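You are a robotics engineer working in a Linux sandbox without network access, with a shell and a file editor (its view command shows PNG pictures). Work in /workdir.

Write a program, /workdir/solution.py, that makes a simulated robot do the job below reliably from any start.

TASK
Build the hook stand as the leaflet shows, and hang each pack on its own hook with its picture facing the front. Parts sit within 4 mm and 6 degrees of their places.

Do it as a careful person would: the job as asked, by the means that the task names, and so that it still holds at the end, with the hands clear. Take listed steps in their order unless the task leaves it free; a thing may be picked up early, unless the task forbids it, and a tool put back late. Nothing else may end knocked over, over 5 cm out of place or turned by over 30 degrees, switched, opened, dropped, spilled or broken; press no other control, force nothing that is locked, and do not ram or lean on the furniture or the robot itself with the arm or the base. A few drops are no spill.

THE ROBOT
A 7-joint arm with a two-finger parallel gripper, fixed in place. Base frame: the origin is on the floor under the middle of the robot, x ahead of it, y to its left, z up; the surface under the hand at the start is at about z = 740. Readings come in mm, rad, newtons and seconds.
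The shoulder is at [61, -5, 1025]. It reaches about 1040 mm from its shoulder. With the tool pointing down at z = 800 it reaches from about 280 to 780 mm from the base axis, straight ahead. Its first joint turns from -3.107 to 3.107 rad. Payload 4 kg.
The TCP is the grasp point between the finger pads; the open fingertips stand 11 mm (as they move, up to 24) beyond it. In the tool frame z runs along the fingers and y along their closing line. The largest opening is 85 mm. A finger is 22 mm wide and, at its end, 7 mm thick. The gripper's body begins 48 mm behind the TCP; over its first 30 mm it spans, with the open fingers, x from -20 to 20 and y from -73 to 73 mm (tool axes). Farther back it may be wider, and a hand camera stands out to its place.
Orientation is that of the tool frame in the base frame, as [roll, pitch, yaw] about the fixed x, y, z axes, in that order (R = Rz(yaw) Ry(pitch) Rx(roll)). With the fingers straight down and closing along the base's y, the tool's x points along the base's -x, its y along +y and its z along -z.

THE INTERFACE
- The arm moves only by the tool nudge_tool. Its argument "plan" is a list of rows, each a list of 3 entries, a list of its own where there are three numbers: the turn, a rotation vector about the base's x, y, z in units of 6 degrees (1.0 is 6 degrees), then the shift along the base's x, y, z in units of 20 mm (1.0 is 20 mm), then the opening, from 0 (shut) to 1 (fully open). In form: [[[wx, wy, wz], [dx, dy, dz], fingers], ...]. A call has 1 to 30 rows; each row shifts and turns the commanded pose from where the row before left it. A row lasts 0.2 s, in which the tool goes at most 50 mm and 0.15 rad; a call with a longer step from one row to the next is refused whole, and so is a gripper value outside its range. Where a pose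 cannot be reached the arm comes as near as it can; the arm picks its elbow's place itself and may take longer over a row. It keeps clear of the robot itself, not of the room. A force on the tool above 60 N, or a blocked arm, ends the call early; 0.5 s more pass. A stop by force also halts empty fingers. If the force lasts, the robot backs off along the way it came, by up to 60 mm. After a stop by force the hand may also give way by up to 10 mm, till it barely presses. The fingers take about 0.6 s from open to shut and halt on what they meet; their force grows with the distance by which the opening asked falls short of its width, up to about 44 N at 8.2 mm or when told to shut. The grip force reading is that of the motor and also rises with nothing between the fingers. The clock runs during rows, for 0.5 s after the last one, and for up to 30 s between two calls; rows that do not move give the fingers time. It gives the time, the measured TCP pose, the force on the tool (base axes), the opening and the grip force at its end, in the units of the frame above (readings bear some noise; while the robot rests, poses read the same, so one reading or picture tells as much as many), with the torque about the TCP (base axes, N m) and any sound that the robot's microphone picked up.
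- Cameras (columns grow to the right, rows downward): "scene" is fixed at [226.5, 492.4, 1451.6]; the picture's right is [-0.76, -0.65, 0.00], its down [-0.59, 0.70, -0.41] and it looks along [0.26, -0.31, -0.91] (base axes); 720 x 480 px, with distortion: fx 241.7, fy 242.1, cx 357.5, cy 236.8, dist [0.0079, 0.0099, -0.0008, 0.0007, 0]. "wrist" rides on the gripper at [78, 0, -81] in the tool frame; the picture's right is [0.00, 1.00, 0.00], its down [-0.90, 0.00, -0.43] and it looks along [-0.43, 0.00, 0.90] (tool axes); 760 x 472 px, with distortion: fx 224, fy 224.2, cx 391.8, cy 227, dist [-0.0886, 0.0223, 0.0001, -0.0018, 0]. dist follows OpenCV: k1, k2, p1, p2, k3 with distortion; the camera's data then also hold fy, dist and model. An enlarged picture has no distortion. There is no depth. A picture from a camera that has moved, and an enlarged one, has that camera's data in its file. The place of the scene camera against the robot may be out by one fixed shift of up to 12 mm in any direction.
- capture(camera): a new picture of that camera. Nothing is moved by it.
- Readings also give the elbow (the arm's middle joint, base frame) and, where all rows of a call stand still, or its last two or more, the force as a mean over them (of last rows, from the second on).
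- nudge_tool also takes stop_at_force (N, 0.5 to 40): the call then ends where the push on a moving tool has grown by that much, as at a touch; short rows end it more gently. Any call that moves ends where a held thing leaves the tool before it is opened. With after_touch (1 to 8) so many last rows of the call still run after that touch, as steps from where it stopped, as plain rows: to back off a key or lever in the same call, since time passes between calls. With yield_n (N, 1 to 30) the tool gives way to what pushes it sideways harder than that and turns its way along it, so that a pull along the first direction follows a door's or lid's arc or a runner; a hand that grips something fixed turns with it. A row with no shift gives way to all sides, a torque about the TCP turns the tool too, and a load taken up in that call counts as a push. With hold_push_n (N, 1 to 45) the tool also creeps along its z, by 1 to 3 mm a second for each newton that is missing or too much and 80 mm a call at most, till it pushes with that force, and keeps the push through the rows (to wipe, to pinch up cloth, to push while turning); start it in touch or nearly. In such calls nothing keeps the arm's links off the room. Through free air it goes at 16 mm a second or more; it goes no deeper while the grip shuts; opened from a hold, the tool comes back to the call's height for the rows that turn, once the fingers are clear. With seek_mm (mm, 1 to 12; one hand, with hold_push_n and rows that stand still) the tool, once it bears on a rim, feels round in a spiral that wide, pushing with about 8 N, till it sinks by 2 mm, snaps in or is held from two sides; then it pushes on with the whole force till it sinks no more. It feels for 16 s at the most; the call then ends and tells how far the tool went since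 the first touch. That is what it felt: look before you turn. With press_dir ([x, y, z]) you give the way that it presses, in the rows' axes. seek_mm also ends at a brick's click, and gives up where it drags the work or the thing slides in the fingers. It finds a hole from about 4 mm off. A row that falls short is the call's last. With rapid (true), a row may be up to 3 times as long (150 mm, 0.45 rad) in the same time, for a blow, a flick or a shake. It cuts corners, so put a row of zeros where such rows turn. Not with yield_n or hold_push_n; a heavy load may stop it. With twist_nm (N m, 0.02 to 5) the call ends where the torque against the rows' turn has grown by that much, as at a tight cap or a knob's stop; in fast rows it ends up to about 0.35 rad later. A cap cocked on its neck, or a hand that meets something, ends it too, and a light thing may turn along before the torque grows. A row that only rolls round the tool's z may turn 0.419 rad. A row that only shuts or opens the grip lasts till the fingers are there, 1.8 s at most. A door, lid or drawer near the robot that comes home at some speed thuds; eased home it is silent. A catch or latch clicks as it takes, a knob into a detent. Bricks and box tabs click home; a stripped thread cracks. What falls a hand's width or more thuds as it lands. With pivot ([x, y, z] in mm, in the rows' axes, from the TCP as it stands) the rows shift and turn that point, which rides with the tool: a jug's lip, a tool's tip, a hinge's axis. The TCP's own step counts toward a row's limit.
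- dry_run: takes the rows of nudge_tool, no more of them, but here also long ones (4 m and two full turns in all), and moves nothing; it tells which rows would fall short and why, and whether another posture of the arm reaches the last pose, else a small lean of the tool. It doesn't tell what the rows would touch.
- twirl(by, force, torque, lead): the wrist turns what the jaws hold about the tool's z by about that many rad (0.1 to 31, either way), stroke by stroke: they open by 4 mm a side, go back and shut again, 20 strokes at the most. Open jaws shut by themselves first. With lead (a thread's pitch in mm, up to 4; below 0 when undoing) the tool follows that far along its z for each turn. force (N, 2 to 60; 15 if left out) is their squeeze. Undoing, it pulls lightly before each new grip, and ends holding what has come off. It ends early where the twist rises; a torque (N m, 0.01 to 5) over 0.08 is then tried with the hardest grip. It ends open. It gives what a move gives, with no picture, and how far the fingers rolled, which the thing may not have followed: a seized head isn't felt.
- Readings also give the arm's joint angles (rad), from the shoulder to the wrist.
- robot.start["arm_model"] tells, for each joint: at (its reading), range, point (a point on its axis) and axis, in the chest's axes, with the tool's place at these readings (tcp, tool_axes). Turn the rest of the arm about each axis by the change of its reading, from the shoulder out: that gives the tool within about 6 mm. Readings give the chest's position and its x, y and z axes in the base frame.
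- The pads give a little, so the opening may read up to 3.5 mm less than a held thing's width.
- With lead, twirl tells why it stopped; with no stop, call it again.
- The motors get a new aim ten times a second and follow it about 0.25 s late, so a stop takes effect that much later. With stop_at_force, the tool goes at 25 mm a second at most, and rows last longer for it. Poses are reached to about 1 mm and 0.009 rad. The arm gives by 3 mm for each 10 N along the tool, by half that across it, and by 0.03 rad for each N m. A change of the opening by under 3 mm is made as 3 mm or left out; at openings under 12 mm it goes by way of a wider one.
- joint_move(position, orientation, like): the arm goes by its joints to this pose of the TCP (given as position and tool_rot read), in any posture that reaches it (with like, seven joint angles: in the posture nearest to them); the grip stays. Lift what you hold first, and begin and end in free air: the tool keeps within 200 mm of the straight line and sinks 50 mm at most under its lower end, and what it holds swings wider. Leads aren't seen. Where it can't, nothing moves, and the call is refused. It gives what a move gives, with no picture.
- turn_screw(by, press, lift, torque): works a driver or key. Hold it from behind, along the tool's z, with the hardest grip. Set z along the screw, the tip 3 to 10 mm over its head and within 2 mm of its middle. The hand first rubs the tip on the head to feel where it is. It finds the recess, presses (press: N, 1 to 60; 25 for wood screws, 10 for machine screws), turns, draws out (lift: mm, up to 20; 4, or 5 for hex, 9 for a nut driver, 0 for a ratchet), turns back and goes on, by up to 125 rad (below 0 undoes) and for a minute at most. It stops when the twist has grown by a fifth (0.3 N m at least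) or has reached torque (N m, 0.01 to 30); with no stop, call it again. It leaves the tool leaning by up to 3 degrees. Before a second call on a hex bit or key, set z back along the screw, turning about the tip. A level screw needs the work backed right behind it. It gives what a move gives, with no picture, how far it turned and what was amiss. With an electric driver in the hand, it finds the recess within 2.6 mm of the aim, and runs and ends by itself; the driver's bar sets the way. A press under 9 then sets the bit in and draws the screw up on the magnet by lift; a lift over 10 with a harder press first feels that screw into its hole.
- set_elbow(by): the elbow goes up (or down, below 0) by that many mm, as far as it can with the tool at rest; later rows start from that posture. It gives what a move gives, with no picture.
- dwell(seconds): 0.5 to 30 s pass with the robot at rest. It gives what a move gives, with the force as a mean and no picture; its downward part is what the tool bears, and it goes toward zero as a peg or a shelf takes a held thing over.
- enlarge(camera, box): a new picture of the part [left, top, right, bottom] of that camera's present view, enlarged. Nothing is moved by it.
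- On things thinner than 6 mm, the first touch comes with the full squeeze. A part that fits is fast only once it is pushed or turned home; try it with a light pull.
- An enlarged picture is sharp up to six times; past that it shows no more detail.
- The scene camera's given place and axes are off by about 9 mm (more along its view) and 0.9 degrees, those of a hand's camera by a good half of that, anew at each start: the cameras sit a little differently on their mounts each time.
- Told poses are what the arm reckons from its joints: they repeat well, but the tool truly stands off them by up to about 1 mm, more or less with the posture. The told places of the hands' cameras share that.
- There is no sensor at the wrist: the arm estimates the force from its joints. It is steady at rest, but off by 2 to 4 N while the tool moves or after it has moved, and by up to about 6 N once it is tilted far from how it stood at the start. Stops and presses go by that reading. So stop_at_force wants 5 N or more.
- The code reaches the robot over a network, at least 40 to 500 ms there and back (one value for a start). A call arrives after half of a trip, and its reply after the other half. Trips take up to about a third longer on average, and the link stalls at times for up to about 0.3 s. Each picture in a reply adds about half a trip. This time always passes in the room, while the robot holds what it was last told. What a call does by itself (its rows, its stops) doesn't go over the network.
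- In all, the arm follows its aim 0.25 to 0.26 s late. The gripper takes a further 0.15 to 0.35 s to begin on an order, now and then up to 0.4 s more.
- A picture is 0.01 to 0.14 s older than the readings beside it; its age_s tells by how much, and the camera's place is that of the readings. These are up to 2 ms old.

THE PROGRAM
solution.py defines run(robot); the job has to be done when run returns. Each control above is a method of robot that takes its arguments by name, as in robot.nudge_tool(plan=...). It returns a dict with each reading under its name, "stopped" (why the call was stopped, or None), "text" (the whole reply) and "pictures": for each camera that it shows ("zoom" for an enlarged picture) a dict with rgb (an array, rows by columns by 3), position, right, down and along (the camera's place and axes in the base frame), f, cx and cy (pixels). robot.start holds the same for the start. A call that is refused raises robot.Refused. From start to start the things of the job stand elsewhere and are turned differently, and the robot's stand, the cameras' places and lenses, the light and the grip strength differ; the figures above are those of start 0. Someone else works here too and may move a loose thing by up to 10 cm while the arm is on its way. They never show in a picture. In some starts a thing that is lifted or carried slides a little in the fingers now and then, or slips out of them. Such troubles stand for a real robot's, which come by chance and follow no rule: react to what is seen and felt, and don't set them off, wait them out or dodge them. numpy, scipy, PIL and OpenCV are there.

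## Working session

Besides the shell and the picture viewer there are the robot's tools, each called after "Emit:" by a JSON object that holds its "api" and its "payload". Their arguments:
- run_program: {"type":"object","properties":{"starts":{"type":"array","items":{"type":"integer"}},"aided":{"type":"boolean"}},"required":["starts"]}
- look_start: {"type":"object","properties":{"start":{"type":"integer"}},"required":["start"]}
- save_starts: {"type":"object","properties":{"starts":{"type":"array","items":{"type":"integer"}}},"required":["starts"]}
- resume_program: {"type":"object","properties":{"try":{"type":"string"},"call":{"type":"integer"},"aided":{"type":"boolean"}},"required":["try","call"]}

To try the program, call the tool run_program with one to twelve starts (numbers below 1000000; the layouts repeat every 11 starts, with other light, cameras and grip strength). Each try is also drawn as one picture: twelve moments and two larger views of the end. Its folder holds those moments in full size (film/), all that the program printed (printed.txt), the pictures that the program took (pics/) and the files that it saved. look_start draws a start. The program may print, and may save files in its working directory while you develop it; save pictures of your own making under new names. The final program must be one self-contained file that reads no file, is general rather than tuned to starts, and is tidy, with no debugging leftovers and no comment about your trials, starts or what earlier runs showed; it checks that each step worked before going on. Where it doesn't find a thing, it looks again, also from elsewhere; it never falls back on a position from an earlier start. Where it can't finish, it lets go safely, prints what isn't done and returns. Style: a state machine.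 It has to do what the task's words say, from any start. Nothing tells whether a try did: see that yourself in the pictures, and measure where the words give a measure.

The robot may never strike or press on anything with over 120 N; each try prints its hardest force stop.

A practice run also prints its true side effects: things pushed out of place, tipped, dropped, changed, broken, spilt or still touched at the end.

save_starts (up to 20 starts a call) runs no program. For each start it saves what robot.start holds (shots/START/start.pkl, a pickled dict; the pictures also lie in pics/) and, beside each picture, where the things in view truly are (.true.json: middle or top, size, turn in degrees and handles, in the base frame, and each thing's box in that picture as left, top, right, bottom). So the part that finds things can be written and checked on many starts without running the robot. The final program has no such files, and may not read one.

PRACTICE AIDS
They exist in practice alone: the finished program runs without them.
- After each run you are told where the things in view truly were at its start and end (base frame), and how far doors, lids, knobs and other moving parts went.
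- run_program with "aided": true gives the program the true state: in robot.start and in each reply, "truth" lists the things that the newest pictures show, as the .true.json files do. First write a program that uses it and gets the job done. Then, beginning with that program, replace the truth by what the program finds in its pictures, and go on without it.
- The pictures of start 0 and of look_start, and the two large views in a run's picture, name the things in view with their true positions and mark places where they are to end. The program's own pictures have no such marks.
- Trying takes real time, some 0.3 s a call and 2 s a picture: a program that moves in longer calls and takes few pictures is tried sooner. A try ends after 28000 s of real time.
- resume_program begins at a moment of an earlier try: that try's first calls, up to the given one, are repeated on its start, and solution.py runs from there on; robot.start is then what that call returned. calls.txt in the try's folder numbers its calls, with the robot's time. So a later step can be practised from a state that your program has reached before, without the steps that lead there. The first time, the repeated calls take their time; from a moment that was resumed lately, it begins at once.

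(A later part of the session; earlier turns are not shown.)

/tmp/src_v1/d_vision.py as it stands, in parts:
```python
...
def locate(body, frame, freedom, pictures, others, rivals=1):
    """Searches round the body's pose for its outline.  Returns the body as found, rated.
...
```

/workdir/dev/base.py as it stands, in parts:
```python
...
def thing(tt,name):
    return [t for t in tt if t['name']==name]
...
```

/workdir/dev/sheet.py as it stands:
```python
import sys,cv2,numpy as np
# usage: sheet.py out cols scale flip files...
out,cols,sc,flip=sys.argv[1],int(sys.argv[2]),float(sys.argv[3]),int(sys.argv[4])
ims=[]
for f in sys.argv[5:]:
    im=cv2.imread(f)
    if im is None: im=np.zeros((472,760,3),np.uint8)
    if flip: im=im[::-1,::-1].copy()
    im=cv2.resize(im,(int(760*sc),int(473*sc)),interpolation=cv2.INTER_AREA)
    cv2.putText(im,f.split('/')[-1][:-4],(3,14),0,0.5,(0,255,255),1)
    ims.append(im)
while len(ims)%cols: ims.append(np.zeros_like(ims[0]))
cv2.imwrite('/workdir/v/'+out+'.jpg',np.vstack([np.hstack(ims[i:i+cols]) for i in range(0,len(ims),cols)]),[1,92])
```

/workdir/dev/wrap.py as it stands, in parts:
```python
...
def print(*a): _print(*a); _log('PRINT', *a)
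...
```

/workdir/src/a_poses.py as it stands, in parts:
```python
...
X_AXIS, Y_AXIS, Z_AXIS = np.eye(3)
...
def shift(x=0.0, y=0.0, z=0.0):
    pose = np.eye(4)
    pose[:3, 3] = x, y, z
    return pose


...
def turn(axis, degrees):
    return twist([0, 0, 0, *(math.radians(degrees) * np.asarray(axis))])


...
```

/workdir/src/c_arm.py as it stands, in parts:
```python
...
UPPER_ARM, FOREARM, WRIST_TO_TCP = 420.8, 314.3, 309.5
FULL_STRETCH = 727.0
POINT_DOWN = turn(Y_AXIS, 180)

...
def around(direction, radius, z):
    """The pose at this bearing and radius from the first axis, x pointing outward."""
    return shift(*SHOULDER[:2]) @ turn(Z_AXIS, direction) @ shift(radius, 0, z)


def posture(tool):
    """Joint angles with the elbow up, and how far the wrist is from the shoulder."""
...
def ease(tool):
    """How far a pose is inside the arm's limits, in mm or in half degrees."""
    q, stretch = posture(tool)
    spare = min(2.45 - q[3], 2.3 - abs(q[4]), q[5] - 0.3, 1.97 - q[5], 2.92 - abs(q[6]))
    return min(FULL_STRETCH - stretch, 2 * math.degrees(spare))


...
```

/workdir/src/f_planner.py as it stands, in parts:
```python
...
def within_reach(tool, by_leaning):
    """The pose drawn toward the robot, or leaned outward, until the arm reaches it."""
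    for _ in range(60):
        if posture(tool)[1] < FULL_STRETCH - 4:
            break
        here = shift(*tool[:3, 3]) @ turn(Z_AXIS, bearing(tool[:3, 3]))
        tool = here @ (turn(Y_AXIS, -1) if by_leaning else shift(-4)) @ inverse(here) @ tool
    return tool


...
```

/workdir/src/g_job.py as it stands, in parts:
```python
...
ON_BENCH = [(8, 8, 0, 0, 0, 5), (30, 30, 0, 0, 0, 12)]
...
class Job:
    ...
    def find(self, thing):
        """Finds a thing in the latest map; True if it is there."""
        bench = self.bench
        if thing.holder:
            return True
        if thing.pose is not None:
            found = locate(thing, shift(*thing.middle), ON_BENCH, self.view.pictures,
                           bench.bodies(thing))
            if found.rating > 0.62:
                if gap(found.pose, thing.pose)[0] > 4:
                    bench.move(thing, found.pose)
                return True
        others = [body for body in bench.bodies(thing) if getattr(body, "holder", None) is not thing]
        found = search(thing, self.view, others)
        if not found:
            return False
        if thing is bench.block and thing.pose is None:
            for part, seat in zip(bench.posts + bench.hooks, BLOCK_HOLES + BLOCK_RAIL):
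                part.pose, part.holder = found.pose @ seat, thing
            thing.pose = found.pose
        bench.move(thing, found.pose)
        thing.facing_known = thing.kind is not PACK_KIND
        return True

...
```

```bash
cd /workdir; head -30 runs/012_start1/log.txt; head -24 runs/012_start6/log.txt; cat > /tmp/t.py <<'E'
exec(open('/workdir/dev/lib.py').read())
for radius in (520,600,665,700):
  for roll, lean, z in ((180, 0, 1160), (90, 12, 1045), (50, 25, 1045), (180, 0, 1045),(270, 12, 1045), (305, 25, 1045)):
    tool = around(56, min(radius - 60 - 4 * lean, 590), z)
    t=within_reach(tool @ turn(Y_AXIS, -lean) @ turn(Z_AXIS, -roll) @ POINT_DOWN, False)
    print(radius,roll,lean,round(ease(t)),posture(t))
E
python3 /tmp/t.py
```

```text
FIND_FOOT 
   #1 t2 nudge n4 gNone p[ 229.2  398.  1130.6] F[-0.2 -0.3  0.3] w85.2 f0.1 dq0.03 e42 
   #2 t6 nudge n18 gNone p[ 232.1  404.8 1269.7] F[-1.9  0.6  0.7] w85.2 f0.1 dq0.33 e12 
CALIBRATE 
PRINT CALIBRATE: no free way
FIND_FOOT 
   #4 t9 nudge n3 gNone p[ 232.1  404.9 1269.5] F[-1.9  0.7  0.7] w85.2 f0.0 dq0.33 e12 
   #5 t11 nudge n3 gNone p[ 232.1  404.9 1269.6] F[-1.9  0.7  0.7] w85.2 f0.1 dq0.33 e12 
CALIBRATE 
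PRINT CALIBRATE: no free way
FIND_FOOT 
   #7 t14 nudge n3 gNone p[ 232.1  404.9 1269.6] F[-1.8  0.7  0.8] w85.2 f0.0 dq0.33 e12 
   #8 t15 nudge n3 gNone p[ 231.8  404.9 1270.8] F[-1.6  0.6  0.1] w85.2 f0.1 dq0.33 e12 
CALIBRATE 
PRINT CALIBRATE: no free way
FIND_FOOT 
   #10 t18 nudge n3 gNone p[ 231.8  404.9 1270.8] F[-1.6  0.5  0.1] w85.2 f0.0 dq0.33 e12 
   #11 t20 nudge n3 gNone p[ 232.   405.7 1269.5] F[-2.2  0.1  1. ] w85.2 f0.0 dq0.33 e12 
CALIBRATE 
PRINT CALIBRATE: no free way
PARK 
   #13 t23 nudge n3 gNone p[ 232.1  405.7 1269.6] F[-2.2  0.2  1. ] w85.2 f0.1 dq0.33 e12 
   TRUE [('stand foo', [428, 554, 761], -35, 0), ('square po', [680, 372, 823], -66, 0), ('square po', [636, 353, 823], -66, 0), ('crossbar', [275, 406, 752], -30, 0), ('loop hook', [583, 344, 771], -156, 1), ('bag clip ', [213, 645, 792], -24, 0), ('loop hook', [530, 321, 771], -156, 1), ('jar label', [322, 719, 792], -73, 0), ('loop hook', [477, 298, 771], -156, 1), ('drying sa', [174, 572, 792], -63, 0)]
PRINT Not in place: post 1, post 2, crossbar, hook 1, hook 2, hook 3, blue pack, green pack, purple pack
FIND_FOOT 
   #1 t2 nudge n6 gNone p[ 145.   435.8 1130.3] F[ 0.6 -0.1  0.8] w85.3 f0.1 dq0.10 e41 
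   #2 t7 nudge n16 gNone p[ 144.9  431.9 1270.2] F[-0.9 -0.7 -0.7] w85.3 f0.0 dq0.55 e12 
CALIBRATE 
   #4 t12 nudge n15 gNone p[ 401.7  438.3 1159.9] F[-1.  -1.  -0.5] w85.3 f0.0 dq0.36 e3 
   #6 t16 nudge n15 gNone p[ 372.2  399.5 1044.9] F[-2.3 -1.1 -0.9] w85.3 f0.2 dq0.78 e93 
   #8 t19 nudge n8 gNone p[ 340.1  359.  1044.5] F[-1.2 -0.6  0. ] w85.3 f0.0 dq1.07 e51 
   #9 t21 set_e n0 gNone p[ 340.   359.  1044.6] F[-0.2 -1.3 -0.1] w85.3 f0.1 dq0.51 e51 
   #11 t26 nudge n20 gNone p[ 401.3  437.8 1045.5] F[ 0.5 -0.5  0.3] w85.3 f0.0 dq0.06 e52 
   #13 t31 nudge n15 gNone p[ 371.5  400.  1045.1] F[ 0.5 -0.8 -0.9] w85.3 f0.0 dq0.28 e94 
   #15 t34 nudge n7 gNone p[ 339.4  359.5 1045.9] F[-0.8 -0.9 -0.5] w85.3 f0.0 dq0.36 e51 
  mount [-2.2 -2.9 -3.8] [-0.4 -0.1 -0.4]
SURVEY 
   #17 t41 nudge n30 gNone p[ 174.5  439.1 1244.9] F[-1.3  0.7  1. ] w85.3 f0.1 dq0.36 e28 
   #18 t43 nudge n6 gNone p[ 147.1  430.9 1269.8] F[-0.2 -0.9  0.5] w85.3 f0.0 dq0.54 e12 
   #20 t46 nudge n8 gNone p[ 327.9  348.7 1270.2] F[-0.2 -0.3 -0.9] w85.3 f0.1 dq0.37 e12 
   #22 t49 nudge n9 gNone p[ 460.7  182.8 1269.9] F[ 0.4 -0.7  0.1] w85.3 f0.1 dq0.18 e12 
Traceback (most recent call last):
  File "solution.py", line 1927, in run
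    try: Job(_Spy(robot)).run()
         ~~~~~~~~~~~~~~~~~~~~^^
  File "solution.py", line 1391, in run
    state = getattr(self, state.name.lower())()
  File "solution.py", line 1909, in w
520 180 0 27 (array([0.98, 0.36, 0.  , 1.04, 0.  , 1.73, 0.  ]), np.float64(639.6719862554557))
520 90 12 79 (array([0.98, 0.11, 0.  , 1.76, 0.  , 1.05, 1.57]), np.float64(474.3631674268281))
520 50 25 40 (array([ 0.98, -0.15,  0.  ,  2.1 ,  0.  ,  0.76,  2.27]), np.float64(377.93397168978646))
520 180 0 69 (array([0.98, 0.37, 0.  , 1.4 , 0.  , 1.37, 0.  ]), np.float64(565.8358861012617))
520 270 12 79 (array([ 0.98,  0.11,  0.  ,  1.76, -0.  ,  1.05, -1.57]), np.float64(474.3631674268281))
520 305 25 40 (array([ 0.98, -0.15,  0.  ,  2.1 , -0.  ,  0.76, -2.18]), np.float64(377.93397168978646))
600 180 0 9 (array([0.98, 0.61, 0.  , 0.63, 0.  , 1.9 , 0.  ]), np.float64(699.4142191863132))
600 90 12 92 (array([0.98, 0.3 , 0.  , 1.53, 0.  , 1.11, 1.57]), np.float64(535.765459582752))
600 50 25 51 (array([0.98, 0.04, 0.  , 1.92, 0.  , 0.74, 2.27]), np.float64(431.1682161706924))
600 180 0 55 (array([0.98, 0.57, 0.  , 1.08, 0.  , 1.49, 0.  ]), np.float64(632.590112157944))
600 270 12 92 (array([ 0.98,  0.3 ,  0.  ,  1.53, -0.  ,  1.11, -1.57]), np.float64(535.765459582752))
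600 305 25 51 (array([ 0.98,  0.04,  0.  ,  1.92, -0.  ,  0.74, -2.18]), np.float64(431.1682161706924))
665 180 0 -6 (array([0.98, 0.75, 0.  , 0.37, 0.  , 2.02, 0.  ]), np.float64(722.8279532502877))
665 90 12 90 (array([0.98, 0.45, 0.  , 1.3 , 0.  , 1.18, 1.57]), np.float64(588.9518662860871))
665 50 25 54 (array([0.98, 0.19, 0.  , 1.74, 0.  , 0.77, 2.27]), np.float64(479.9239365510746))
665 180 0 41 (array([0.98, 0.72, 0.  , 0.82, 0.  , 1.61, 0.  ]), np.float64(675.7738157105528))
665 270 12 90 (array([ 0.98,  0.45,  0.  ,  1.3 , -0.  ,  1.18, -1.57]), np.float64(588.9518662860871))
665 305 25 54 (array([ 0.98,  0.19,  0.  ,  1.74, -0.  ,  0.77, -2.18]), np.float64(479.9239365510746))
700 180 0 -6 (array([0.98, 0.75, 0.  , 0.37, 0.  , 2.02, 0.  ]), np.float64(722.8279532502877))
700 90 12 84 (array([0.98, 0.53, 0.  , 1.16, 0.  , 1.23, 1.57]), np.float64(616.8211156352631))
700 50 25 57 (array([0.98, 0.27, 0.  , 1.64, 0.  , 0.79, 2.27]), np.float64(507.68687222939656))
700 180 0 41 (array([0.98, 0.72, 0.  , 0.82, 0.  , 1.61, 0.  ]), np.float64(675.7738157105528))
700 270 12 84 (array([ 0.98,  0.53,  0.  ,  1.16, -0.  ,  1.23, -1.57]), np.float64(616.821115635263))
700 305 25 57 (array([ 0.98,  0.27,  0.  ,  1.64, -0.  ,  0.79, -2.18]), np.float64(507.68687222939656))
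```

```bash
cd /workdir; python3 - <<'E'
p='src/f_planner.py'; s=open(p).read()
s=s.replace('''        if posture(tool)[1] < FULL_STRETCH - 4:
            break
''','''        joints, stretch = posture(tool)
        if stretch < FULL_STRETCH - 4 and joints[5] < WRIST_BEND - 0.04:
            break
''')
open(p,'w').write(s)
p='src/c_arm.py'; s=open(p).read()
s=s.replace("FULL_STRETCH = 727.0\n","FULL_STRETCH, WRIST_BEND = 727.0, 1.97\n").replace("q[5] - 0.3, 1.97 - q[5],","q[5] - 0.3, WRIST_BEND - q[5],")
open(p,'w').write(s)
p='src/g_job.py'; s=open(p).read()
s=s.replace('''            found = locate(thing, shift(*thing.middle), ON_BENCH, self.view.pictures,''','''            found = locate(thing, shift(*thing.middle), ON_BENCH[0], self.view.pictures,''')
open(p,'w').write(s)
E
dev/mk.sh
```

```text
(no output)
```

Emit:
{"api": "run_program", "payload": {"starts": [1], "aided": true}}

```text
start 1: the program ran to its end; ended at 737 s after 274 calls; force stops 0; side effects: none; picture: runs/013_start1/film.png
truly, at the start (base frame, mm): stand foot middle [428.0, 554.0, 761.0], turned -35.0 degrees; square post middle [680.0, 372.0, 823.0], turned -66.0 degrees; square post middle [636.0, 353.0, 823.0], turned -66.0 degrees; crossbar middle [275.0, 406.0, 752.0], turned -30.0 degrees; loop hook middle [583.0, 344.0, 771.0], turned -156.0 degrees; bag clip pack middle [213.0, 645.0, 792.0], turned -24.0 degrees; loop hook middle [530.0, 321.0, 771.0], turned -156.0 degrees; jar label pack middle [322.0, 719.0, 792.0], turned -73.0 degrees; loop hook middle [477.0, 298.0, 771.0], turned -156.0 degrees; drying sachet pack middle [174.0, 572.0, 792.0], turned -63.0 degrees
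truly, at the end (base frame, mm): stand foot middle [404.0, 513.0, 761.0], turned -34.0 degrees; square post middle [518.0, 475.0, 827.0], turned -34.0 degrees; square post middle [328.0, 605.0, 827.0], turned 56.0 degrees; crossbar middle [422.0, 539.0, 895.0], turned 146.0 degrees; loop hook middle [345.0, 555.0, 886.0], turned -34.0 degrees; bag clip pack middle [343.0, 553.0, 835.0], turned -34.0 degrees; loop hook middle [464.0, 473.0, 886.0], turned -34.0 degrees; jar label pack middle [404.0, 512.0, 835.0], turned -34.0 degrees; loop hook middle [405.0, 513.0, 886.0], turned -34.0 degrees; drying sachet pack middle [462.0, 472.0, 835.0], turned -34.0 degrees
truly, parts that move: yellow mailer right inner wall turns from 90 (shut) to 0 (open) degrees: 0 at the start, 0 to 0 on the way, 0 at the end; yellow mailer right lid wing turns from 90 (shut) to 0 (open) degrees: 0 at the start, 0 to 0 on the way, 0 at the end
GRIP: the crossbar left the fingers
GRIP: could not take hold of the crossbar
The stand is complete.
```

```bash
cd /workdir; cut -c1-190 runs/013_start1/log.txt | sed -n 18,215p
```

```text
   [('foot', [428.0, 554.0, 761.0], -34), ('hook block', [578.0, 328.0, 763.0], -156), ('crossbar', [275.0, 406.0, 753.0], 150), ('blue pack', [211.0, 645.0, 792.0], 155), ('green pack', [32
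  cpu 12.8
CHOOSE 
SET_FOOT 
   #23 t70 nudge n27 gNone p[357.  621.9 958. ] F[-2.1 -0.8  0. ] w46.0 f0.1 dq0.28 e3 
 w1 foot r0.94 v756 f412 d[ 0.8  0.7 -0. ] [ 0.  0. -0.] at[429.  554.5 761. ]
 w2 crossbar r0.93 v425 f412 d[-2.3 -0.9 -0. ] [-0.  -0.   0.2] at[277.3 405.2 752.6]
 w3 green pack r0.92 v216 f412 d[-1.3 -2.   0. ] [-0.  -0.   1.4] at[322.  719.3 792. ]
   #25 t78 nudge n8 g15 p[366.  639.3 852.9] F[-1.1 -0.6  1.5] w46.0 f0.2 dq0.27 e12 
 m4 foot r0.93 v794 f213 d[ 0.7  0.6 -0. ] [-0.  0. -0.] at[428.8 554.4 761. ]
      err[ 0.8  0.4 -0. ] tilt 0.0/0 yaw -34/-35
   #27 t80 nudge n1 gNone p[367.  639.5 852.9] F[-0.5 -0.7  1.2] w46.4 f0.0 dq0.27 e12 
   #28 t85 nudge n11 g10 p[356.4 646.5 783.9] F[-1.5  0.1  0.9] w46.0 f0.0 dq0.30 e19 
   #29 t86 nudge n2 gNone p[356.4 646.4 784.1] F[-1.9 -0.1  1.4] w24.0 f22.6 dq0.30 e20 
   #30 t90 nudge n12 g25 p[327.6 608.8 780.2] F[-1.3  4.8  1.8] w24.0 f22.5 dq0.25 e57 
   #31 t92 nudge n2 gNone p[327.6 608.8 780.3] F[0.1 0.1 1.8] w46.0 f0.2 dq0.25 e57 
   #32 t95 nudge n10 gNone p[341.  602.  852.1] F[-1.3 -0.5  0.6] w46.0 f0.0 dq0.26 e46 
 m5 foot r0.88 v808 f212 d[ 0.2  1.2 -0. ] [-0.   0.   0.4] at[417.4 534.  761. ]
      err[ 0.4  1.  -0. ] tilt 0.0/0 yaw -23/-23
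   #34 t103 nudge n30 gNone p[512.2 505.7 957.5] F[-0.7 -1.3  0.8] w46.0 f0.1 dq0.08 e7 
   #35 t105 nudge n3 gNone p[518.9 501.2 956.4] F[-1.   1.   1.1] w46.0 f0.0 dq0.09 e6 
 w6 foot r0.95 v845 f412 d[ 0.2 -2.2 -0. ] [-0. -0.  0.] at[416.7 532.  761. ]
   #37 t112 nudge n8 g15 p[537.3 521.7 854.2] F[-1.2  0.9  1.8] w46.0 f0.1 dq0.09 e6 
 m7 foot r0.93 v763 f280 d[ 0.3 -2.3  0. ] [-0. -0.  0.] at[416.8 531.8 761. ]
      err[-0.2 -1.2  0. ] tilt 0.0/0 yaw -23/-23
   #39 t115 nudge n1 gNone p[536.7 519.7 854.3] F[-1.4  1.7  1.9] w46.0 f0.0 dq0.09 e8 
   #40 t119 nudge n11 g10 p[536.4 519.3 783.6] F[-1.8 -0.1  1.7] w46.0 f0.0 dq0.05 e19 
   #41 t121 nudge n2 gNone p[536.7 520.1 784.4] F[-1.2  1.7  3.4] w24.0 f22.7 dq0.05 e19 
   #42 t124 nudge n12 g25 p[518.7 476.1 779.9] F[3.7 3.5 1.2] w24.0 f23.0 dq0.03 e62 
   #43 t127 nudge n2 gNone p[518.7 476.  779.9] F[0.  1.7 1.4] w46.0 f0.0 dq0.03 e62 
   #44 t130 nudge n10 gNone p[517.1 477.5 853.7] F[-1.6 -0.6  0.3] w46.0 f0.0 dq0.04 e51 
 m8 foot r0.93 v762 f292 d[-0.2 -0.8  0. ] [-0.  -0.   0.4] at[403.5 511.6 761. ]
      err[-0.5 -1.4  0. ] tilt 0.0/0 yaw -34/-34
  cpu 4.8
CHOOSE 
  plan post 1 slot 0 lean 10 cost 13.0 open 37/37
APPROACH post 1
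   #46 t139 nudge n30 gNone p[610.  373.3 960.2] F[-0.9  0.4  0.6] w36.8 f0.1 dq0.29 e62 
   #47 t141 nudge n7 gNone p[623.8 348.9 959.7] F[-1.1  0.9  1.6] w36.8 f0.1 dq0.35 e72 
 m9 post 1 r0.90 v128 f1191 d[0.4 1.2 1.5] [ 0.1 -0.2  0.2] at[636.3 353.3 824.5]
      err[0.3 0.3 1.5] tilt 0.2/0 yaw -156/-66
GRIP post 1
   #50 t144 nudge n1 gNone p[623.4 347.9 960.5] F[-1.6  0.8  1.8] w36.8 f0.0 dq0.35 e72 
   #51 t148 nudge n11 g10 p[634.5 352.4 890.5] F[-2.1  2.7  1.5] w36.8 f0.1 dq0.33 e82 
   #52 t150 nudge n2 gNone p[634.6 352.4 890.8] F[-2.2  2.8  1.6] w15.2 f22.6 dq0.33 e82 
 m10 post 1 r0.91 v133 f790 d[-0.1 -0.5  0.2] [-0.1  0.1  0.1] at[636.  353.3 823.7]
      err[0.  0.3 0.7] tilt 0.1/0 yaw -156/-66
   #54 t154 nudge n7 g14 p[634.8 351.7 929.7] F[-1.5  0.4  0.3] w15.2 f23.0 dq0.36 e71 
CARRY post 1
   #55 t161 nudge n30 gNone p[ 346.   569.1 1076.9] F[-0.6 -0.3 -0.7] w15.2 f22.7 dq0.00 e7 
   #56 t163 nudge n4 gNone p[ 318.6  578.6 1076.6] F[-1.7 -0.3 -0.2] w15.2 f22.5 dq0.03 e6 
 w11 crossbar r0.93 v474 f412 d[-1.5 -1.   0. ] [-0.   0.   0.1] at[276.7 405.7 752.6]
 w12 blue pack r0.95 v294 f412 d[-1.1 -0.4  0. ] [-0.   0.   0.7] at[212.6 644.4 792. ]
 w13 green pack r0.87 v330 f412 d[-0.9 -1.2  0. ] [-0.  -0.   1.2] at[321.2 719.5 792. ]
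 w14 purple pack r0.90 v324 f412 d[-0.6 -1.5  0. ] [-0.  -0.   0.8] at[173.6 571.4 792. ]
   #58 t172 nudge n9 g15 p[329.9 603.8 935.6] F[-1.   1.   1.2] w15.2 f22.6 dq0.01 e39 
INSERT post 1
 m15 post 1 r0.92 v166 f790 d[ 0.6  0.5 -0.2] [ 0.4  0.4 -0.1] at[329.  604.5 868.3]
      err[ 0.  -0.5  0.3] tilt 0.5/0 yaw -34/56
 m16 foot r0.89 v728 f489 d[ 0.8  1.9 -0. ] [-0.  0. -0.] at[405.2 512.8 761. ]
      err[ 1.2 -0.2 -0. ] tilt 0.0/0 yaw -34/-34
   #61 t176 nudge n3 gNone p[330.3 605.7 935.5] F[-1.3  0.9  0.6] w15.2 f23.2 dq0.01 e35 
   #62 t180 nudge n11 g14 p[330.3 606.5 894.8] F[-2.1  0.7  6.3] w14.8 f22.6 dq0.00 e46 
 m17 post 1 r0.82 v147 f778 d[ 0.2  0.1 -0.1] [ 0.   0.1 -0. ] at[329.7 606.7 827.4]
      err[ 0.7 -0.3  0.4] tilt 0.2/0 yaw -34/56
RELEASE post 1
   #64 t184 nudge n2 gNone p[330.1 606.5 894.8] F[-0.2  1.6  1.7] w37.2 f0.0 dq0.00 e46 
   #65 t186 nudge n10 gNone p[340.5 599.2 959.9] F[-1.5  0.8  1.4] w37.2 f0.1 dq0.01 e28 
VERIFY post 1
 m18 post 1 r0.92 v131 f1152 d[-0.6  0.5  2. ] [ 0.1 -0.2  0.3] at[329.4 606.9 829. ]
      err[ 0.4 -0.1  2. ] tilt 0.2/0 yaw -34/56
CHOOSE post 1
  plan post 2 slot 1 lean 10 cost 13.0 open 37/37
APPROACH post 2
   #67 t194 nudge n28 gNone p[667.7 367.8 958.6] F[-1.7  0.7  0.7] w37.2 f0.0 dq0.41 e27 
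 m19 post 2 r0.94 v128 f1190 d[ 1.4 -0.4  1.1] [-0.1 -0.1  0.1] at[680.2 372.6 824.1]
      err[0.2 0.6 1.1] tilt 0.1/0 yaw -66/-66
GRIP post 2
   #70 t197 nudge n1 gNone p[667.3 366.8 960.5] F[-1.9 -0.1  1.2] w37.2 f0.1 dq0.41 e28 
   #71 t201 nudge n11 g10 p[679.  371.7 891. ] F[-2.8  0.8  0.2] w37.2 f0.0 dq0.39 e36 
   #72 t203 nudge n2 gNone p[679.  371.8 891.3] F[-2.9  0.8  0.3] w15.2 f22.8 dq0.39 e36 
 m20 post 2 r0.91 v133 f790 d[-0.4 -0.2 -0.3] [0.2 0.1 0.1] at[680.3 372.6 823.7]
      err[0.3 0.6 0.7] tilt 0.1/0 yaw -66/-66
   #74 t207 nudge n7 g14 p[678.9 371.9 931. ] F[-1.8  1.4 -1.8] w15.2 f22.9 dq0.39 e25 
CARRY post 2
   #75 t211 nudge n14 gNone p[ 519.6  476.  1077.3] F[-0.5 -0.2  0. ] w15.2 f23.3 dq0.32 e20 
 w21 foot r0.86 v1106 f412 d[-0.6 -1.6 -0. ] [-0.  0. -0.] at[403.9 511.8 761. ]
 w22 green pack r0.90 v263 f412 d[-2.3 -0.4 -0. ] [ 0.  -0.   1.9] at[320.8 717.8 792. ]
   #77 t219 nudge n9 g15 p[519.2 476.1 936.7] F[-1.5  0.8  1. ] w14.8 f22.9 dq0.32 e80 
INSERT post 2
 m23 post 2 r0.85 v169 f790 d[ 0.4 -0.5 -0.3] [-0.1 -0.3 -0.1] at[519.8 476.6 868.8]
      err[-0.2  0.6  0.8] tilt 0.4/0 yaw -34/-34
 m24 foot r0.71 v1029 f643 d[-0.9 -2.  -0. ] [ 0.  -0.  -0.2] at[403.3 511.6 761. ]
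      err[-0.7 -1.4 -0. ] tilt 0.0/0 yaw -34/-34
   #80 t224 nudge n3 gNone p[517.4 474.8 936.9] F[-1.6  1.4  1. ] w14.8 f22.6 dq0.32 e82 
   #81 t227 nudge n11 g14 p[517.6 475.2 895.1] F[-0.9  1.2  4.8] w14.8 f23.1 dq0.30 e86 
 m25 post 2 r0.80 v164 f790 d[ 0.   0.2 -1.2] [1.  0.3 0. ] at[518.4 476.  826. ]
      err[ 0.4 -0.  -1. ] tilt 1.0/0 yaw -34/-34
RELEASE post 2
   #83 t231 nudge n2 gNone p[517.5 475.3 895. ] F[-0.8  1.1  0.7] w37.2 f0.0 dq0.30 e87 
   #84 t234 nudge n10 gNone p[511.2 464.7 961.1] F[-1.   1.1  1.4] w37.2 f0.0 dq0.30 e84 
VERIFY post 2
 m26 post 2 r0.91 v127 f1177 d[0.5 1.2 1.5] [-0.  -0.   0.3] at[519.1 476.5 828.5]
      err[1.1 0.5 1.5] tilt 0.0/0 yaw -34/-34
CHOOSE post 2
  plan crossbar slot 0 lean 0 cost 0.0 open 30/30
APPROACH crossbar
   #86 t241 nudge n24 gNone p[274.3 405.6 959.1] F[-0.7 -0.5  2.4] w30.0 f0.1 dq0.10 e93 
 w27 foot r0.85 v696 f412 d[-1.8  2.5 -0. ] [-0.  -0.   0.1] at[403.2 514.7 761. ]
 w28 crossbar r0.93 v710 f412 d[-0.1 -0.2  0. ] [-0. -0. -0.] at[275.1 405.7 752.6]
 w29 purple pack r0.93 v207 f412 d[ 0.6 -0.7 -0. ] [ 0.  -0.   0.7] at[172.2 572.1 792. ]
   #88 t249 nudge n8 g15 p[275.3 405.8 837.7] F[-1.1  0.3  1.5] w30.0 f0.1 dq0.08 e54 
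 m30 crossbar r0.92 v833 f284 d[-0.4 -0.2  0. ] [-0.  0.  0.] at[275.4 405.5 752.6]
      err[ 0.4 -0.5  0.6] tilt 0.0/0 yaw 150/-30
GRIP crossbar
   #90 t251 nudge n1 gNone p[275.3 405.9 837.7] F[-1.1  0.2  1.4] w30.0 f0.0 dq0.08 e54 
   #91 t255 nudge n11 g10 p[275.8 405.4 768.1] F[-0.5  0.5  1. ] w30.0 f0.1 dq0.06 e34 
   #92 t257 nudge n2 gNone p[275.8 405.5 768.3] F[-0.8  0.4  1.1] w8.0 f23.2 dq0.06 e34 
 m31 crossbar r0.89 v608 f221 d[ 0.4  0.3 -0.4] [-0.  -0.1  0.2] at[275.3 405.4 753. ]
      err[ 0.3 -0.6  0. ] tilt 0.1/0 yaw 150/-30
   #94 t260 nudge n5 g14 p[275.9 405.8 788.6] F[-1.   0.5 -0.8] w0.0 f17.2 dq0.07 e40 stopped in row 5: the held thing left the tool; the commanded pose is now the measured one
PRINT GRIP: the crossbar left the fingers
SURVEY crossbar
   #95 t266 nudge n21 gNone p[ 120.3  436.4 1270.1] F[-0.7  0.2  1.1] w85.2 f0.0 dq0.08 e11 
   #97 t269 nudge n8 gNone p[ 304.9  364.8 1269.8] F[-0.8  0.6  0.2] w85.2 f0.1 dq0.07 e12 
   #99 t273 nudge n9 gNone p[ 448.2  207.8 1269.4] F[-2.2  0.6  1. ] w85.2 f0.1 dq0.31 e11 
   TRUE [('stand foo', [404, 513, 761], -34, 0), ('square po', [518, 476, 827], -34, 0), ('square po', [329, 607, 827], 56, 0), ('crossbar', [278, 412, 752], -30, 0), ('loop hook', [583, 344
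   [('foot', [403.0, 512.0, 761.0], -34), ('hook block', [578.0, 328.0, 763.0], -156), ('crossbar', [278.0, 412.0, 753.0], 150), ('blue pack', [211.0, 645.0, 792.0], 155), ('green pack', [32
CHOOSE crossbar
  plan crossbar slot 0 lean 0 cost 0.0 open 30/30
APPROACH crossbar
   #101 t282 nudge n26 gNone p[279.  411.6 958.7] F[-1.5  0.6  1.2] w30.0 f0.1 dq0.21 e94 
 w32 foot r0.86 v692 f412 d[-1.8  2.6 -0. ] [-0.  -0.   0.1] at[403.2 514.7 761. ]
 w33 crossbar r0.93 v711 f412 d[-0.   0.1 -0. ] [-0.  -0.  -0.1] at[278.1 411.8 752.6]
 w34 blue pack r0.93 v150 f412 d[ 0.3 -1.  -0. ] [-0.  -0.   1.1] at[211.6 645.6 792. ]
 w35 purple pack r0.92 v200 f412 d[ 0.7 -0.7 -0. ] [ 0. -0.  1.] at[172.2 572.2 792. ]
   #103 t290 nudge n8 g15 p[278.5 410.9 837.7] F[-0.6  0.2  1.2] w30.0 f0.1 dq0.17 e55 
 m36 crossbar r0.93 v836 f284 d[-0.5  0.5 -0. ] [-0.   0.  -0.1] at[278.3 411.3 752.6]
      err[ 0.3 -0.7  0.6] tilt 0.0/0 yaw 150/-30
GRIP crossbar
   #105 t293 nudge n1 gNone p[278.5 410.9 837.7] F[-0.6  0.2  1.2] w30.0 f0.1 dq0.17 e55 
   #106 t297 nudge n11 g10 p[278.7 411.  767.3] F[-1.9  0.1  1.5] w29.6 f0.1 dq0.18 e35 
   #107 t299 nudge n2 gNone p[278.6 410.9 767.2] F[-1.9  0.   1.4] w0.0 f18.6 dq0.18 e36 
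   #108 t301 nudge n2 gNone p[278.6 410.9 767.2] F[-2.  -0.1  1.5] w30.0 f0.0 dq0.18 e36 
   #109 t304 nudge n10 gNone p[278.7 410.6 837.3] F[-0.5 -0.5  0.8] w30.0 f0.1 dq0.17 e56 
PRINT GRIP: could not take hold of the crossbar
SURVEY crossbar
   #110 t309 nudge n19 gNone p[ 120.2  435.3 1269. ] F[ 0.5 -0.1  2.2] w85.2 f0.1 dq0.07 e12 
   #112 t312 nudge n8 gNone p[ 305.4  364.8 1269.5] F[-2.5 -0.6 -0.2] w85.2 f0.0 dq0.09 e12 
   #114 t315 nudge n9 gNone p[ 448.3  207.7 1269.5] F[-0.1  2.8  0.7] w85.2 f0.1 dq0.26 e12 
   TRUE [('stand foo', [404, 513, 761], -34, 0), ('square po', [518, 476, 827], -34, 0), ('square po', [329, 607, 827], 56, 0), ('crossbar', [319, 464, 752], -32, 0), ('loop hook', [583, 344
   [('foot', [403.0, 512.0, 761.0], -34), ('hook block', [578.0, 328.0, 763.0], -156), ('crossbar', [319.0, 466.0, 753.0], 149), ('blue pack', [211.0, 645.0, 792.0], 155), ('green pack', [32
CHOOSE crossbar
  plan crossbar slot 0 lean 0 cost 0.0 open 30/30
APPROACH crossbar
   #116 t325 nudge n28 gNone p[318.3 466.5 958.2] F[-0.2  0.1  2.5] w30.8 f0.2 dq0.20 e84 
 w37 foot r0.90 v683 f412 d[-1.4  1.9 -0. ] [-0.  -0.   0.2] at[403.2 513.9 761. ]
 w38 crossbar r0.92 v704 f412 d[-0.6  1.2  0. ] [ 0.  -0.  -0.2] at[318.7 464.6 752.6]
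   #118 t333 nudge n8 g15 p[318.7 465.8 837. ] F[-2.2  1.2  1.8] w30.8 f0.1 dq0.19 e71 
 m39 crossbar r0.94 v831 f284 d[-1.1  1.3  0. ] [ 0.   0.  -0.2] at[319.1 464.2 752.6]
      err[0.1 0.2 0.6] tilt 0.0/0 yaw 149/-32
GRIP crossbar
   #120 t336 nudge n1 gNone p[319.3 464.  836.9] F[-2.   1.3  1.5] w30.8 f0.0 dq0.20 e71 
   #121 t340 nudge n11 g10 p[318.8 463.5 766.7] F[-1.   0.6  1.7] w30.8 f0.1 dq0.19 e52 
   #122 t342 nudge n2 gNone p[318.8 463.5 766.9] F[-1.1  0.2  1.8] w8.0 f22.6 dq0.19 e52 
 m40 crossbar r0.90 v609 f221 d[-0.  -0.1  1. ] [ 0.  -0.   0.3] at[318.9 463.6 753.1]
      err[-0.1 -0.4  0.1] tilt 0.0/0 yaw 149/-32
   #124 t345 nudge n5 g14 p[319.1 463.4 786.4] F[-1.8  1.5 -1.5] w8.0 f23.3 dq0.17 e57 
CARRY crossbar
   #125 t352 nudge n30 gNone p[370.7 509.1 964.3] F[-1.   1.   0.9] w8.0 f22.7 dq0.15 e67 
   #126 t358 nudge n27 gNone p[423.2 540.5 961. ] F[-1.2 -0.1  1.2] w8.0 f23.0 dq0.47 e29 
 w41 foot r0.81 v686 f412 d[0.6 1.4 0. ] [-0.  -0.   0.3] at[404.7 512.4 761. ]
   #128 t362 nudge n4 g15 p[423.2 540.2 939.4] F[-1.6  0.5 -0.1] w8.0 f23.2 dq0.47 e39 
INSERT crossbar
 m42 crossbar r0.86 v604 f220 d[ 0.9  1.1 -0.1] [0.1 0.1 0. ] at[424.5 540.6 925.4]
      err[1.5 0.6 0.4] tilt 0.2/0 yaw -34/146
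 m43 foot r0.89 v686 f393 d[-0.6  1.4  0. ] [ 0.  -0.   0.3] at[403.6 513.1 761. ]
      err[-0.4  0.1 -0. ] tilt 0.0/0 yaw -34/-34
   #131 t366 nudge n3 gNone p[421.8 541.6 939.1] F[-0.3  0.4 -0.2] w8.0 f22.5 dq0.47 e39 
   #132 t369 nudge n9 g14 p[422.1 542.9 909.1] F[-0.9  1.5  4.7] w8.0 f22.6 dq0.46 e46 
 m44 crossbar r0.88 v593 f220 d[-0.1 -0.3  0.2] [-0.1 -0.2  0. ] at[423.1 543.1 895.3]
      err[1.1 0.1 0.3] tilt 0.2/0 yaw -34/146
RELEASE crossbar
   #134 t373 nudge n2 gNone p[422.  543.  909.1] F[-1.1  1.7  0.9] w30.4 f0.1 dq0.46 e46 
   #135 t376 nudge n10 gNone p[421.6 541.8 975.9] F[-2.5  0.7  0.5] w30.4 f0.0 dq0.46 e26 
VERIFY crossbar
 m45 crossbar r0.92 v833 f279 d[1.3 0.3 0.6] [-0.2  0.  -0.1] at[424.5 541.7 895.2]
      err[0.5 0.7 1.2] tilt 0.2/0 yaw -34/146
CHOOSE crossbar
  plan hook 3 slot 1 lean 0 cost 0.0 open 35.6/35.6
APPROACH hook 3
   #137 t381 nudge n14 gNone p[489.8 270.7 958.1] F[-1.2  1.8  0.7] w35.6 f0.1 dq0.28 e90 
 w46 hook block r0.85 v685 f412 d[ 0.8  0.5 -0. ] [ 0.  -0.   0.1] at[577.2 327.7 762.5]
   #139 t388 nudge n7 g15 p[489.8 270.8 863.4] F[-0.6  0.8 -0.1] w35.6 f0.0 dq0.24 e72 
 m47 hook 3 r0.80 v249 f1227 d[ 0.6  1.2 -0.2] [-0.1 -0.9  0.2] at[477.4 297.1 771.8]
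      err[ 0.4 -0.9  0.8] tilt 0.9/1 yaw -156/-156
GRIP hook 3
   #141 t390 nudge n1 gNone p[490.6 270.2 863.2] F[-0.2  0.4 -0.5] w35.6 f0.2 dq0.24 e76 
```

```bash
cd /workdir; ls runs/013_start1 | grep -v '^[mp][0-9]' ; ls runs/013_start1/pics | head -5; tail -3 runs/013_start1/calls.txt | cut -c1-300; cut -c1-170 runs/013_start1/log.txt | sed -n '216,$p' | grep -v '^ w' | grep -v '^   #' | paste -sd' ' | sed 's/\(CHOOSE\)/\n\1/g' | sed 's/  */ /g'
```

```text
calls.txt
film
film.png
log.txt
pics
printed.txt
solution.py
survey100.pkl
survey115.pkl
survey22.pkl
000_scene.json
000_scene.png
000_wrist.json
000_wrist.png
004_zoom.json
272 731.4 s enlarge
273 735.7 s nudge_tool
274 736.2 s enlarge
 m48 hook 3 r0.72 v252 f912 d[ 1. -0.2 -0.2] [-0.4 -0.1 0.2] at[476.6 296.8 771.8] err[ 0.6 -1.2 0.8] tilt 1.1/0 yaw -155/-155 CARRY hook 3 INSERT hook 3 m50 hook 3 r0.82 v263 f916 d[-0.5 0.6 0.7] [ 0.1 -1.2 0.1] at[404.7 515.6 928.3] err[0.7 0.6 1.3] tilt 1.2/1 yaw -34/-34 m51 crossbar r0.92 v540 f256 d[ 0.9 -0.5 0. ] [-0. -0. -0.1] at[423.7 541.2 894.6] err[-0.3 0.2 0.6] tilt 0.0/0 yaw -34/146 m52 hook 3 r0.83 v234 f917 d[ 0.7 0. -0.4] [-0.3 0.9 -0. ] at[407.5 516.4 890.5] err[0.5 0.4 1.5] tilt 0.7/2 yaw -34/-34 RELEASE hook 3 VERIFY hook 3 m53 hook 3 r0.88 v280 f1209 d[0.6 0.1 0. ] [ 1.5 -0.5 -0. ] at[407.4 516. 889.1] err[0.4 1. 1.1] tilt 1.6/2 yaw -34/-34 
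CHOOSE hook 3 plan hook 2 slot 2 lean 10 cost 10.0 open 35.6/35.6 APPROACH hook 2 m56 hook 2 r0.87 v256 f1204 d[ 0.7 1.7 -0.1] [-0. -1.5 0.2] at[530.3 320. 771.8] err[ 0.3 -1. 0.8] tilt 1.5/1 yaw -156/-156 GRIP hook 2 m57 hook 2 r0.79 v247 f907 d[ 1.9 0.2 -1.6] [-0.6 -0. 0.2] at[528.3 319. 770.6] err[-0.7 -1. -0.4] tilt 1.5/0 yaw -155/-155 CARRY hook 2 INSERT hook 2 m59 hook 2 r0.81 v294 f918 d[-0.2 0.2 0.9] [0.1 1. 0.2] at[464.9 473.5 928.3] err[1.9 0.5 0.3] tilt 1.2/2 yaw -34/-34 m60 crossbar r0.88 v280 f213 d[ 0.2 -0.4 0. ] [-0. -0. 0.] at[423.6 540.8 894.6] err[-0.4 -0.2 0.6] tilt 0.0/0 yaw -34/146 m61 hook 2 r0.77 v229 f918 d[-0.1 -0.3 -0.1] [-0.2 0.1 -0.1] at[465.9 474.5 889.1] err[0.9 0.5 0.1] tilt 0.2/1 yaw -34/-34 RELEASE hook 2 VERIFY hook 2 m62 hook 2 r0.91 v264 f1190 d[-0.3 0. -0.2] [ 0.8 0. -0.5] at[465.8 475.7 889.3] err[0.8 0.7 1.3] tilt 0.8/2 yaw -35/-34 
CHOOSE hook 2 plan hook 1 slot 0 lean 0 cost 0.0 open 35.6/35.6 APPROACH hook 1 m64 hook 1 r0.80 v281 f1227 d[ 1.7 1.5 -0. ] [ 1.1 -0.1 -0. ] at[582.9 343.4 771.3] err[-0.1 -0.6 0.3] tilt 1.1/1 yaw -156/-156 GRIP hook 1 m65 hook 1 r0.77 v251 f912 d[ 0.7 0. -0.9] [-0.3 -0.9 0.5] at[582. 343.5 769.9] err[-0. -1.5 -1.1] tilt 1.3/1 yaw -156/-156 CARRY hook 1 INSERT hook 1 m70 hook 1 r0.75 v287 f922 d[ 0.2 -0.3 -0.8] [-0.2 0.6 0.1] at[345.1 553.2 927.8] err[ 1.1 0.2 -0.2] tilt 0.7/1 yaw -34/-35 m71 crossbar r0.88 v418 f367 d[0. 1. 0.] [0. 0. 0.] at[424.2 541.6 894.6] err[1.2 0.6 0.6] tilt 0.0/0 yaw -34/146 m72 hook 1 r0.79 v212 f923 d[ 1.1 -0.3 0.6] [ 0.3 0.2 -0.2] at[347.8 555.9 888.3] err[ 1.8 -1.1 -0.7] tilt 0.3/0 yaw -34/-35 RELEASE hook 1 VERIFY hook 1 m73 hook 1 r0.74 v271 f1228 d[-1. -0.3 -0.2] [ 1.8 -0.5 -0.3] at[346.7 557.3 888.8] err[0.7 0.3 0.8] tilt 1.8/3 yaw -34/-34 
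CHOOSE hook 1 m74 green pack r0.91 v314 f1021 d[-1.7 -1.8 0. ] [-0. 0. 1.3] at[322. 718.8 792. ] err[-0. -0.2 0. ] tilt 0.0/0 yaw 108/-73 facing green pack 0.04595425698739153 plan green pack slot 1 lean 20 cost 26.0 open 68/54 APPROACH green pack m77 green pack r0.84 v256 f1327 d[-0.4 0.3 0. ] [ 0. -0. 0.] at[322.2 719.3 792. ] err[0.2 0.3 0. ] tilt 0.0/0 yaw -72/-73 facing green pack None GRIP green pack m78 green pack r0.85 v255 f790 d[-0.6 0.4 -0.5] [ 0.1 -0.1 0.2] at[322.1 719.8 791.8] err[ 0.1 0.8 -0.2] tilt 0.1/0 yaw -72/-73 CARRY green pack INSERT green pack m82 green pack r0.85 v263 f796 d[ 1. -0.7 -0.2] [0. 0. 0.1] at[377.1 468.8 844.2] err[ 0.1 -0.2 -0.8] tilt 0.2/0 yaw -34/-34 m83 hook 3 r0.89 v258 f367 d[-0.7 -1. -0.3] [ 1.7 0.3 -0.2] at[407. 516.5 888. ] err[ 0. 1.5 -0. ] tilt 3.2/3 yaw -34/-34 m84 green pack r0.80 v200 f796 d[-0.1 -0.2 0.2] [-0.3 -0.1 -0. ] at[404.7 513.4 838.3] err[-0.3 0.4 0.3] tilt 0.2/0 yaw -34/-34 RELEASE green pack VERIFY green pack m85 green pack r0.86 v256 f1327 d[-0. 0.9 -0.5] [ 1.1 -0.1 0.2] at[404.6 513.2 836.7] err[0.6 0.2 0.7] tilt 1.1/1 yaw -34/-34 
CHOOSE green pack m86 purple pack r0.92 v336 f629 d[-0. -2.2 -0. ] [ 0. -0. 0.8] at[173.9 572.2 792. ] err[-0.1 0.2 -0. ] tilt 0.0/0 yaw 117/-63 facing purple pack 0.2812033972783682 plan purple pack slot 2 lean 0 cost 15.0 open 68/60 APPROACH purple pack m90 purple pack r0.90 v283 f969 d[-0.1 0.2 0. ] [ 0. -0. -0.] at[174.1 572.4 792. ] err[ 0.1 0.4 -0. ] tilt 0.0/0 yaw -63/-63 facing purple pack 0.6881545939374034 GRIP purple pack m91 purple pack r0.90 v388 f654 d[-0.2 -0.1 -0.1] [0.7 0.1 0. ] at[173. 572.6 791.8] err[ 0. -0.4 -0.2] tilt 0.4/0 yaw -63/-63 CARRY purple pack INSERT purple pack m94 purple pack r0.87 v357 f649 d[ 1.3 0.1 -20.2] [-0.2 -0.6 -0.7] at[434.7 429.7 824.1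] err[-0.3 -0.3 -0.9] tilt 0.8/1 yaw -35/-35 
CHOOSE purple pack plan purple pack slot 2 lean 1 cost 15.0 open 0/68 CARRY purple pack INSERT purple pack m97 purple pack r0.88 v365 f776 d[ 0.3 0.6 -0.4] [ 0.5 -0.2 0.1] at[433.7 430.3 844. ] err[-0.3 -0.7 -1. ] tilt 0.7/0 yaw -34/-34 m98 hook 2 r0.94 v211 f441 d[-0.1 -2.6 -0.3] [ 3.6 -0. 0.6] at[464.7 474.8 887.1] err[0.7 0.8 1.1] tilt 4.4/6 yaw -34/-34 m99 purple pack r0.86 v246 f770 d[ 0.2 -0.7 0. ] [-0.4 -0.1 0.1] at[462.1 471.1 836.3] err[ 0.1 -0.9 -0.7] tilt 0.4/1 yaw -34/-34 RELEASE purple pack VERIFY purple pack m100 purple pack r0.85 v184 f1026 d[-0.3 3. 0.1] [1.3 0.1 0. ] at[463.1 472.8 836.2] err[ 0.1 -0.2 1.2] tilt 1.3/1 yaw -34/-34 
CHOOSE purple pack m101 blue pack r0.94 v357 f682 d[-2.1 -0.9 0. ] [-0. -0. 0.6] at[213.7 644.5 792. ] err[ 0.7 -0.5 0. ] tilt 0.0/0 yaw 156/-24 facing blue pack 0.0 plan blue pack slot 0 lean 10 cost 28.0 open 68/54 APPROACH blue pack m104 blue pack r0.86 v295 f1138 d[-0.4 0.5 -0. ] [ 0. -0. 0.1] at[213.5 645.1 792. ] err[0.5 0.1 0. ] tilt 0.0/0 yaw -24/-24 facing blue pack 0.7372802384041767 GRIP blue pack m105 blue pack r0.91 v347 f750 d[ 0.1 -1. -0. ] [0.5 0. 0.3] at[212.2 644.4 791.3] err[ 0.2 -0.6 -0.7] tilt 0.3/0 yaw -24/-24 CARRY blue pack INSERT blue pack m107 blue pack r0.89 v348 f739 d[-0.2 0.7 -0.3] [ 0.2 -0. 0.1] at[312.1 509.2 843.4] err[ 0.1 0.2 -0.6] tilt 0.2/0 yaw -34/-34 m108 hook 1 r0.88 v246 f371 d[ 0.1 0.7 -0.2] [4. 0.2 0.2] at[345.2 556.4 886.6] err[0.2 1.4 0.6] tilt 5.8/6 yaw -34/-34 m109 blue pack r0.81 v201 f750 d[ 0.2 -0. 0.1] [ 0. -0.1 -0. ] at[342.8 552.1 835.1] err[-0.2 0.1 -0.9] tilt 0.3/1 yaw -34/-34 RELEASE blue pack VERIFY blue pack m110 blue pack r0.90 v196 f1126 d[0.4 1.7 0.9] [ 0.7 -0.1 0.3] at[343.6 553.4 836.1] err[0.6 0.4 1.1] tilt 0.7/1 yaw -34/-34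 
CHOOSE blue pack REVIEW PARK TRUE [('stand foo', [404, 513, 761], -34, 0), ('square po', [518, 475, 827], -34, 1), ('square po', [328, 605, 827], 56, 1), ('crossbar', [422, 539, 895], 146, 4), ('l PRINT The stand is complete.
```

View /workdir/runs/013_start1/film.png

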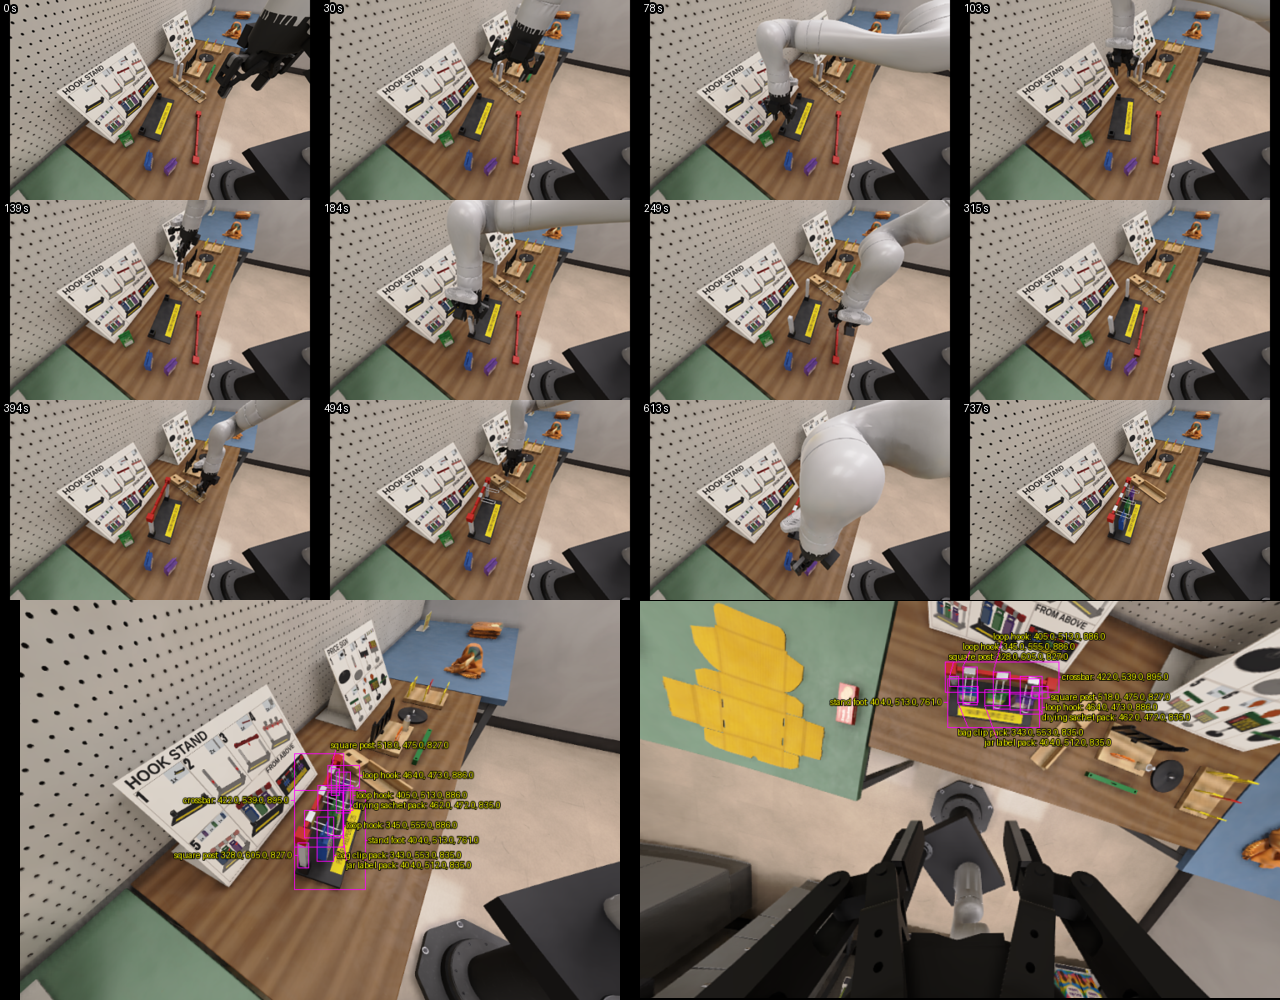

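```bash
cd /workdir; grep TRUE runs/013_start1/log.txt | tail -1; grep -h TRUE runs/011_start5/log.txt | tail -1; ls runs/013_start1/film; python3 - <<'E'
import pickle
d=pickle.load(open('runs/013_start1/m110.pkl','rb')); print(d['truth'])
d=pickle.load(open('runs/013_start1/m108.pkl','rb')); print(d['truth'])
E
python3 dev/sheet.py a 3 0.8 0 runs/013_start1/m083.jpg runs/013_start1/m098.jpg runs/013_start1/m108.jpg runs/013_start1/m085.jpg runs/013_start1/m100.jpg runs/013_start1/m110.jpg
```

```text
   TRUE [('stand foo', [404, 513, 761], -34, 0), ('square po', [518, 475, 827], -34, 1), ('square po', [328, 605, 827], 56, 1), ('crossbar', [422, 539, 895], 146, 4), ('loop hook', [345, 555, 886], -34, 7), ('bag clip ', [343, 553, 835], -34, 1), ('loop hook', [464, 473, 886], -34, 7), ('jar label', [404, 512, 835], -34, 1), ('loop hook', [405, 513, 886], -34, 7), ('drying sa', [462, 472, 835], -34, 1)]
   TRUE jar label pack [336.0, 555.0, 836.0] -59.0 1 [783.0, 888.0] [46.0, 22.0, 104.0]
00_0s.png
01_30s.png
02_78s.png
03_103s.png
04_139s.png
05_184s.png
06_249s.png
07_315s.png
08_394s.png
09_494s.png
10_613s.png
11_737s.png
{'name': 'bag clip pack', 'centre': [343.0, 553.0, 835.0], 'size': [46.0, 22.0, 104.0], 'yaw': -34.0, 'tilt': 1, 'foot_top_z': [783.0, 887.0]}
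{'name': 'loop hook', 'centre': [345.0, 555.0, 886.0], 'size': [26.0, 76.0, 32.0], 'yaw': -34.0, 'tilt': 6, 'foot_top_z': [866.0, 907.0]}
```

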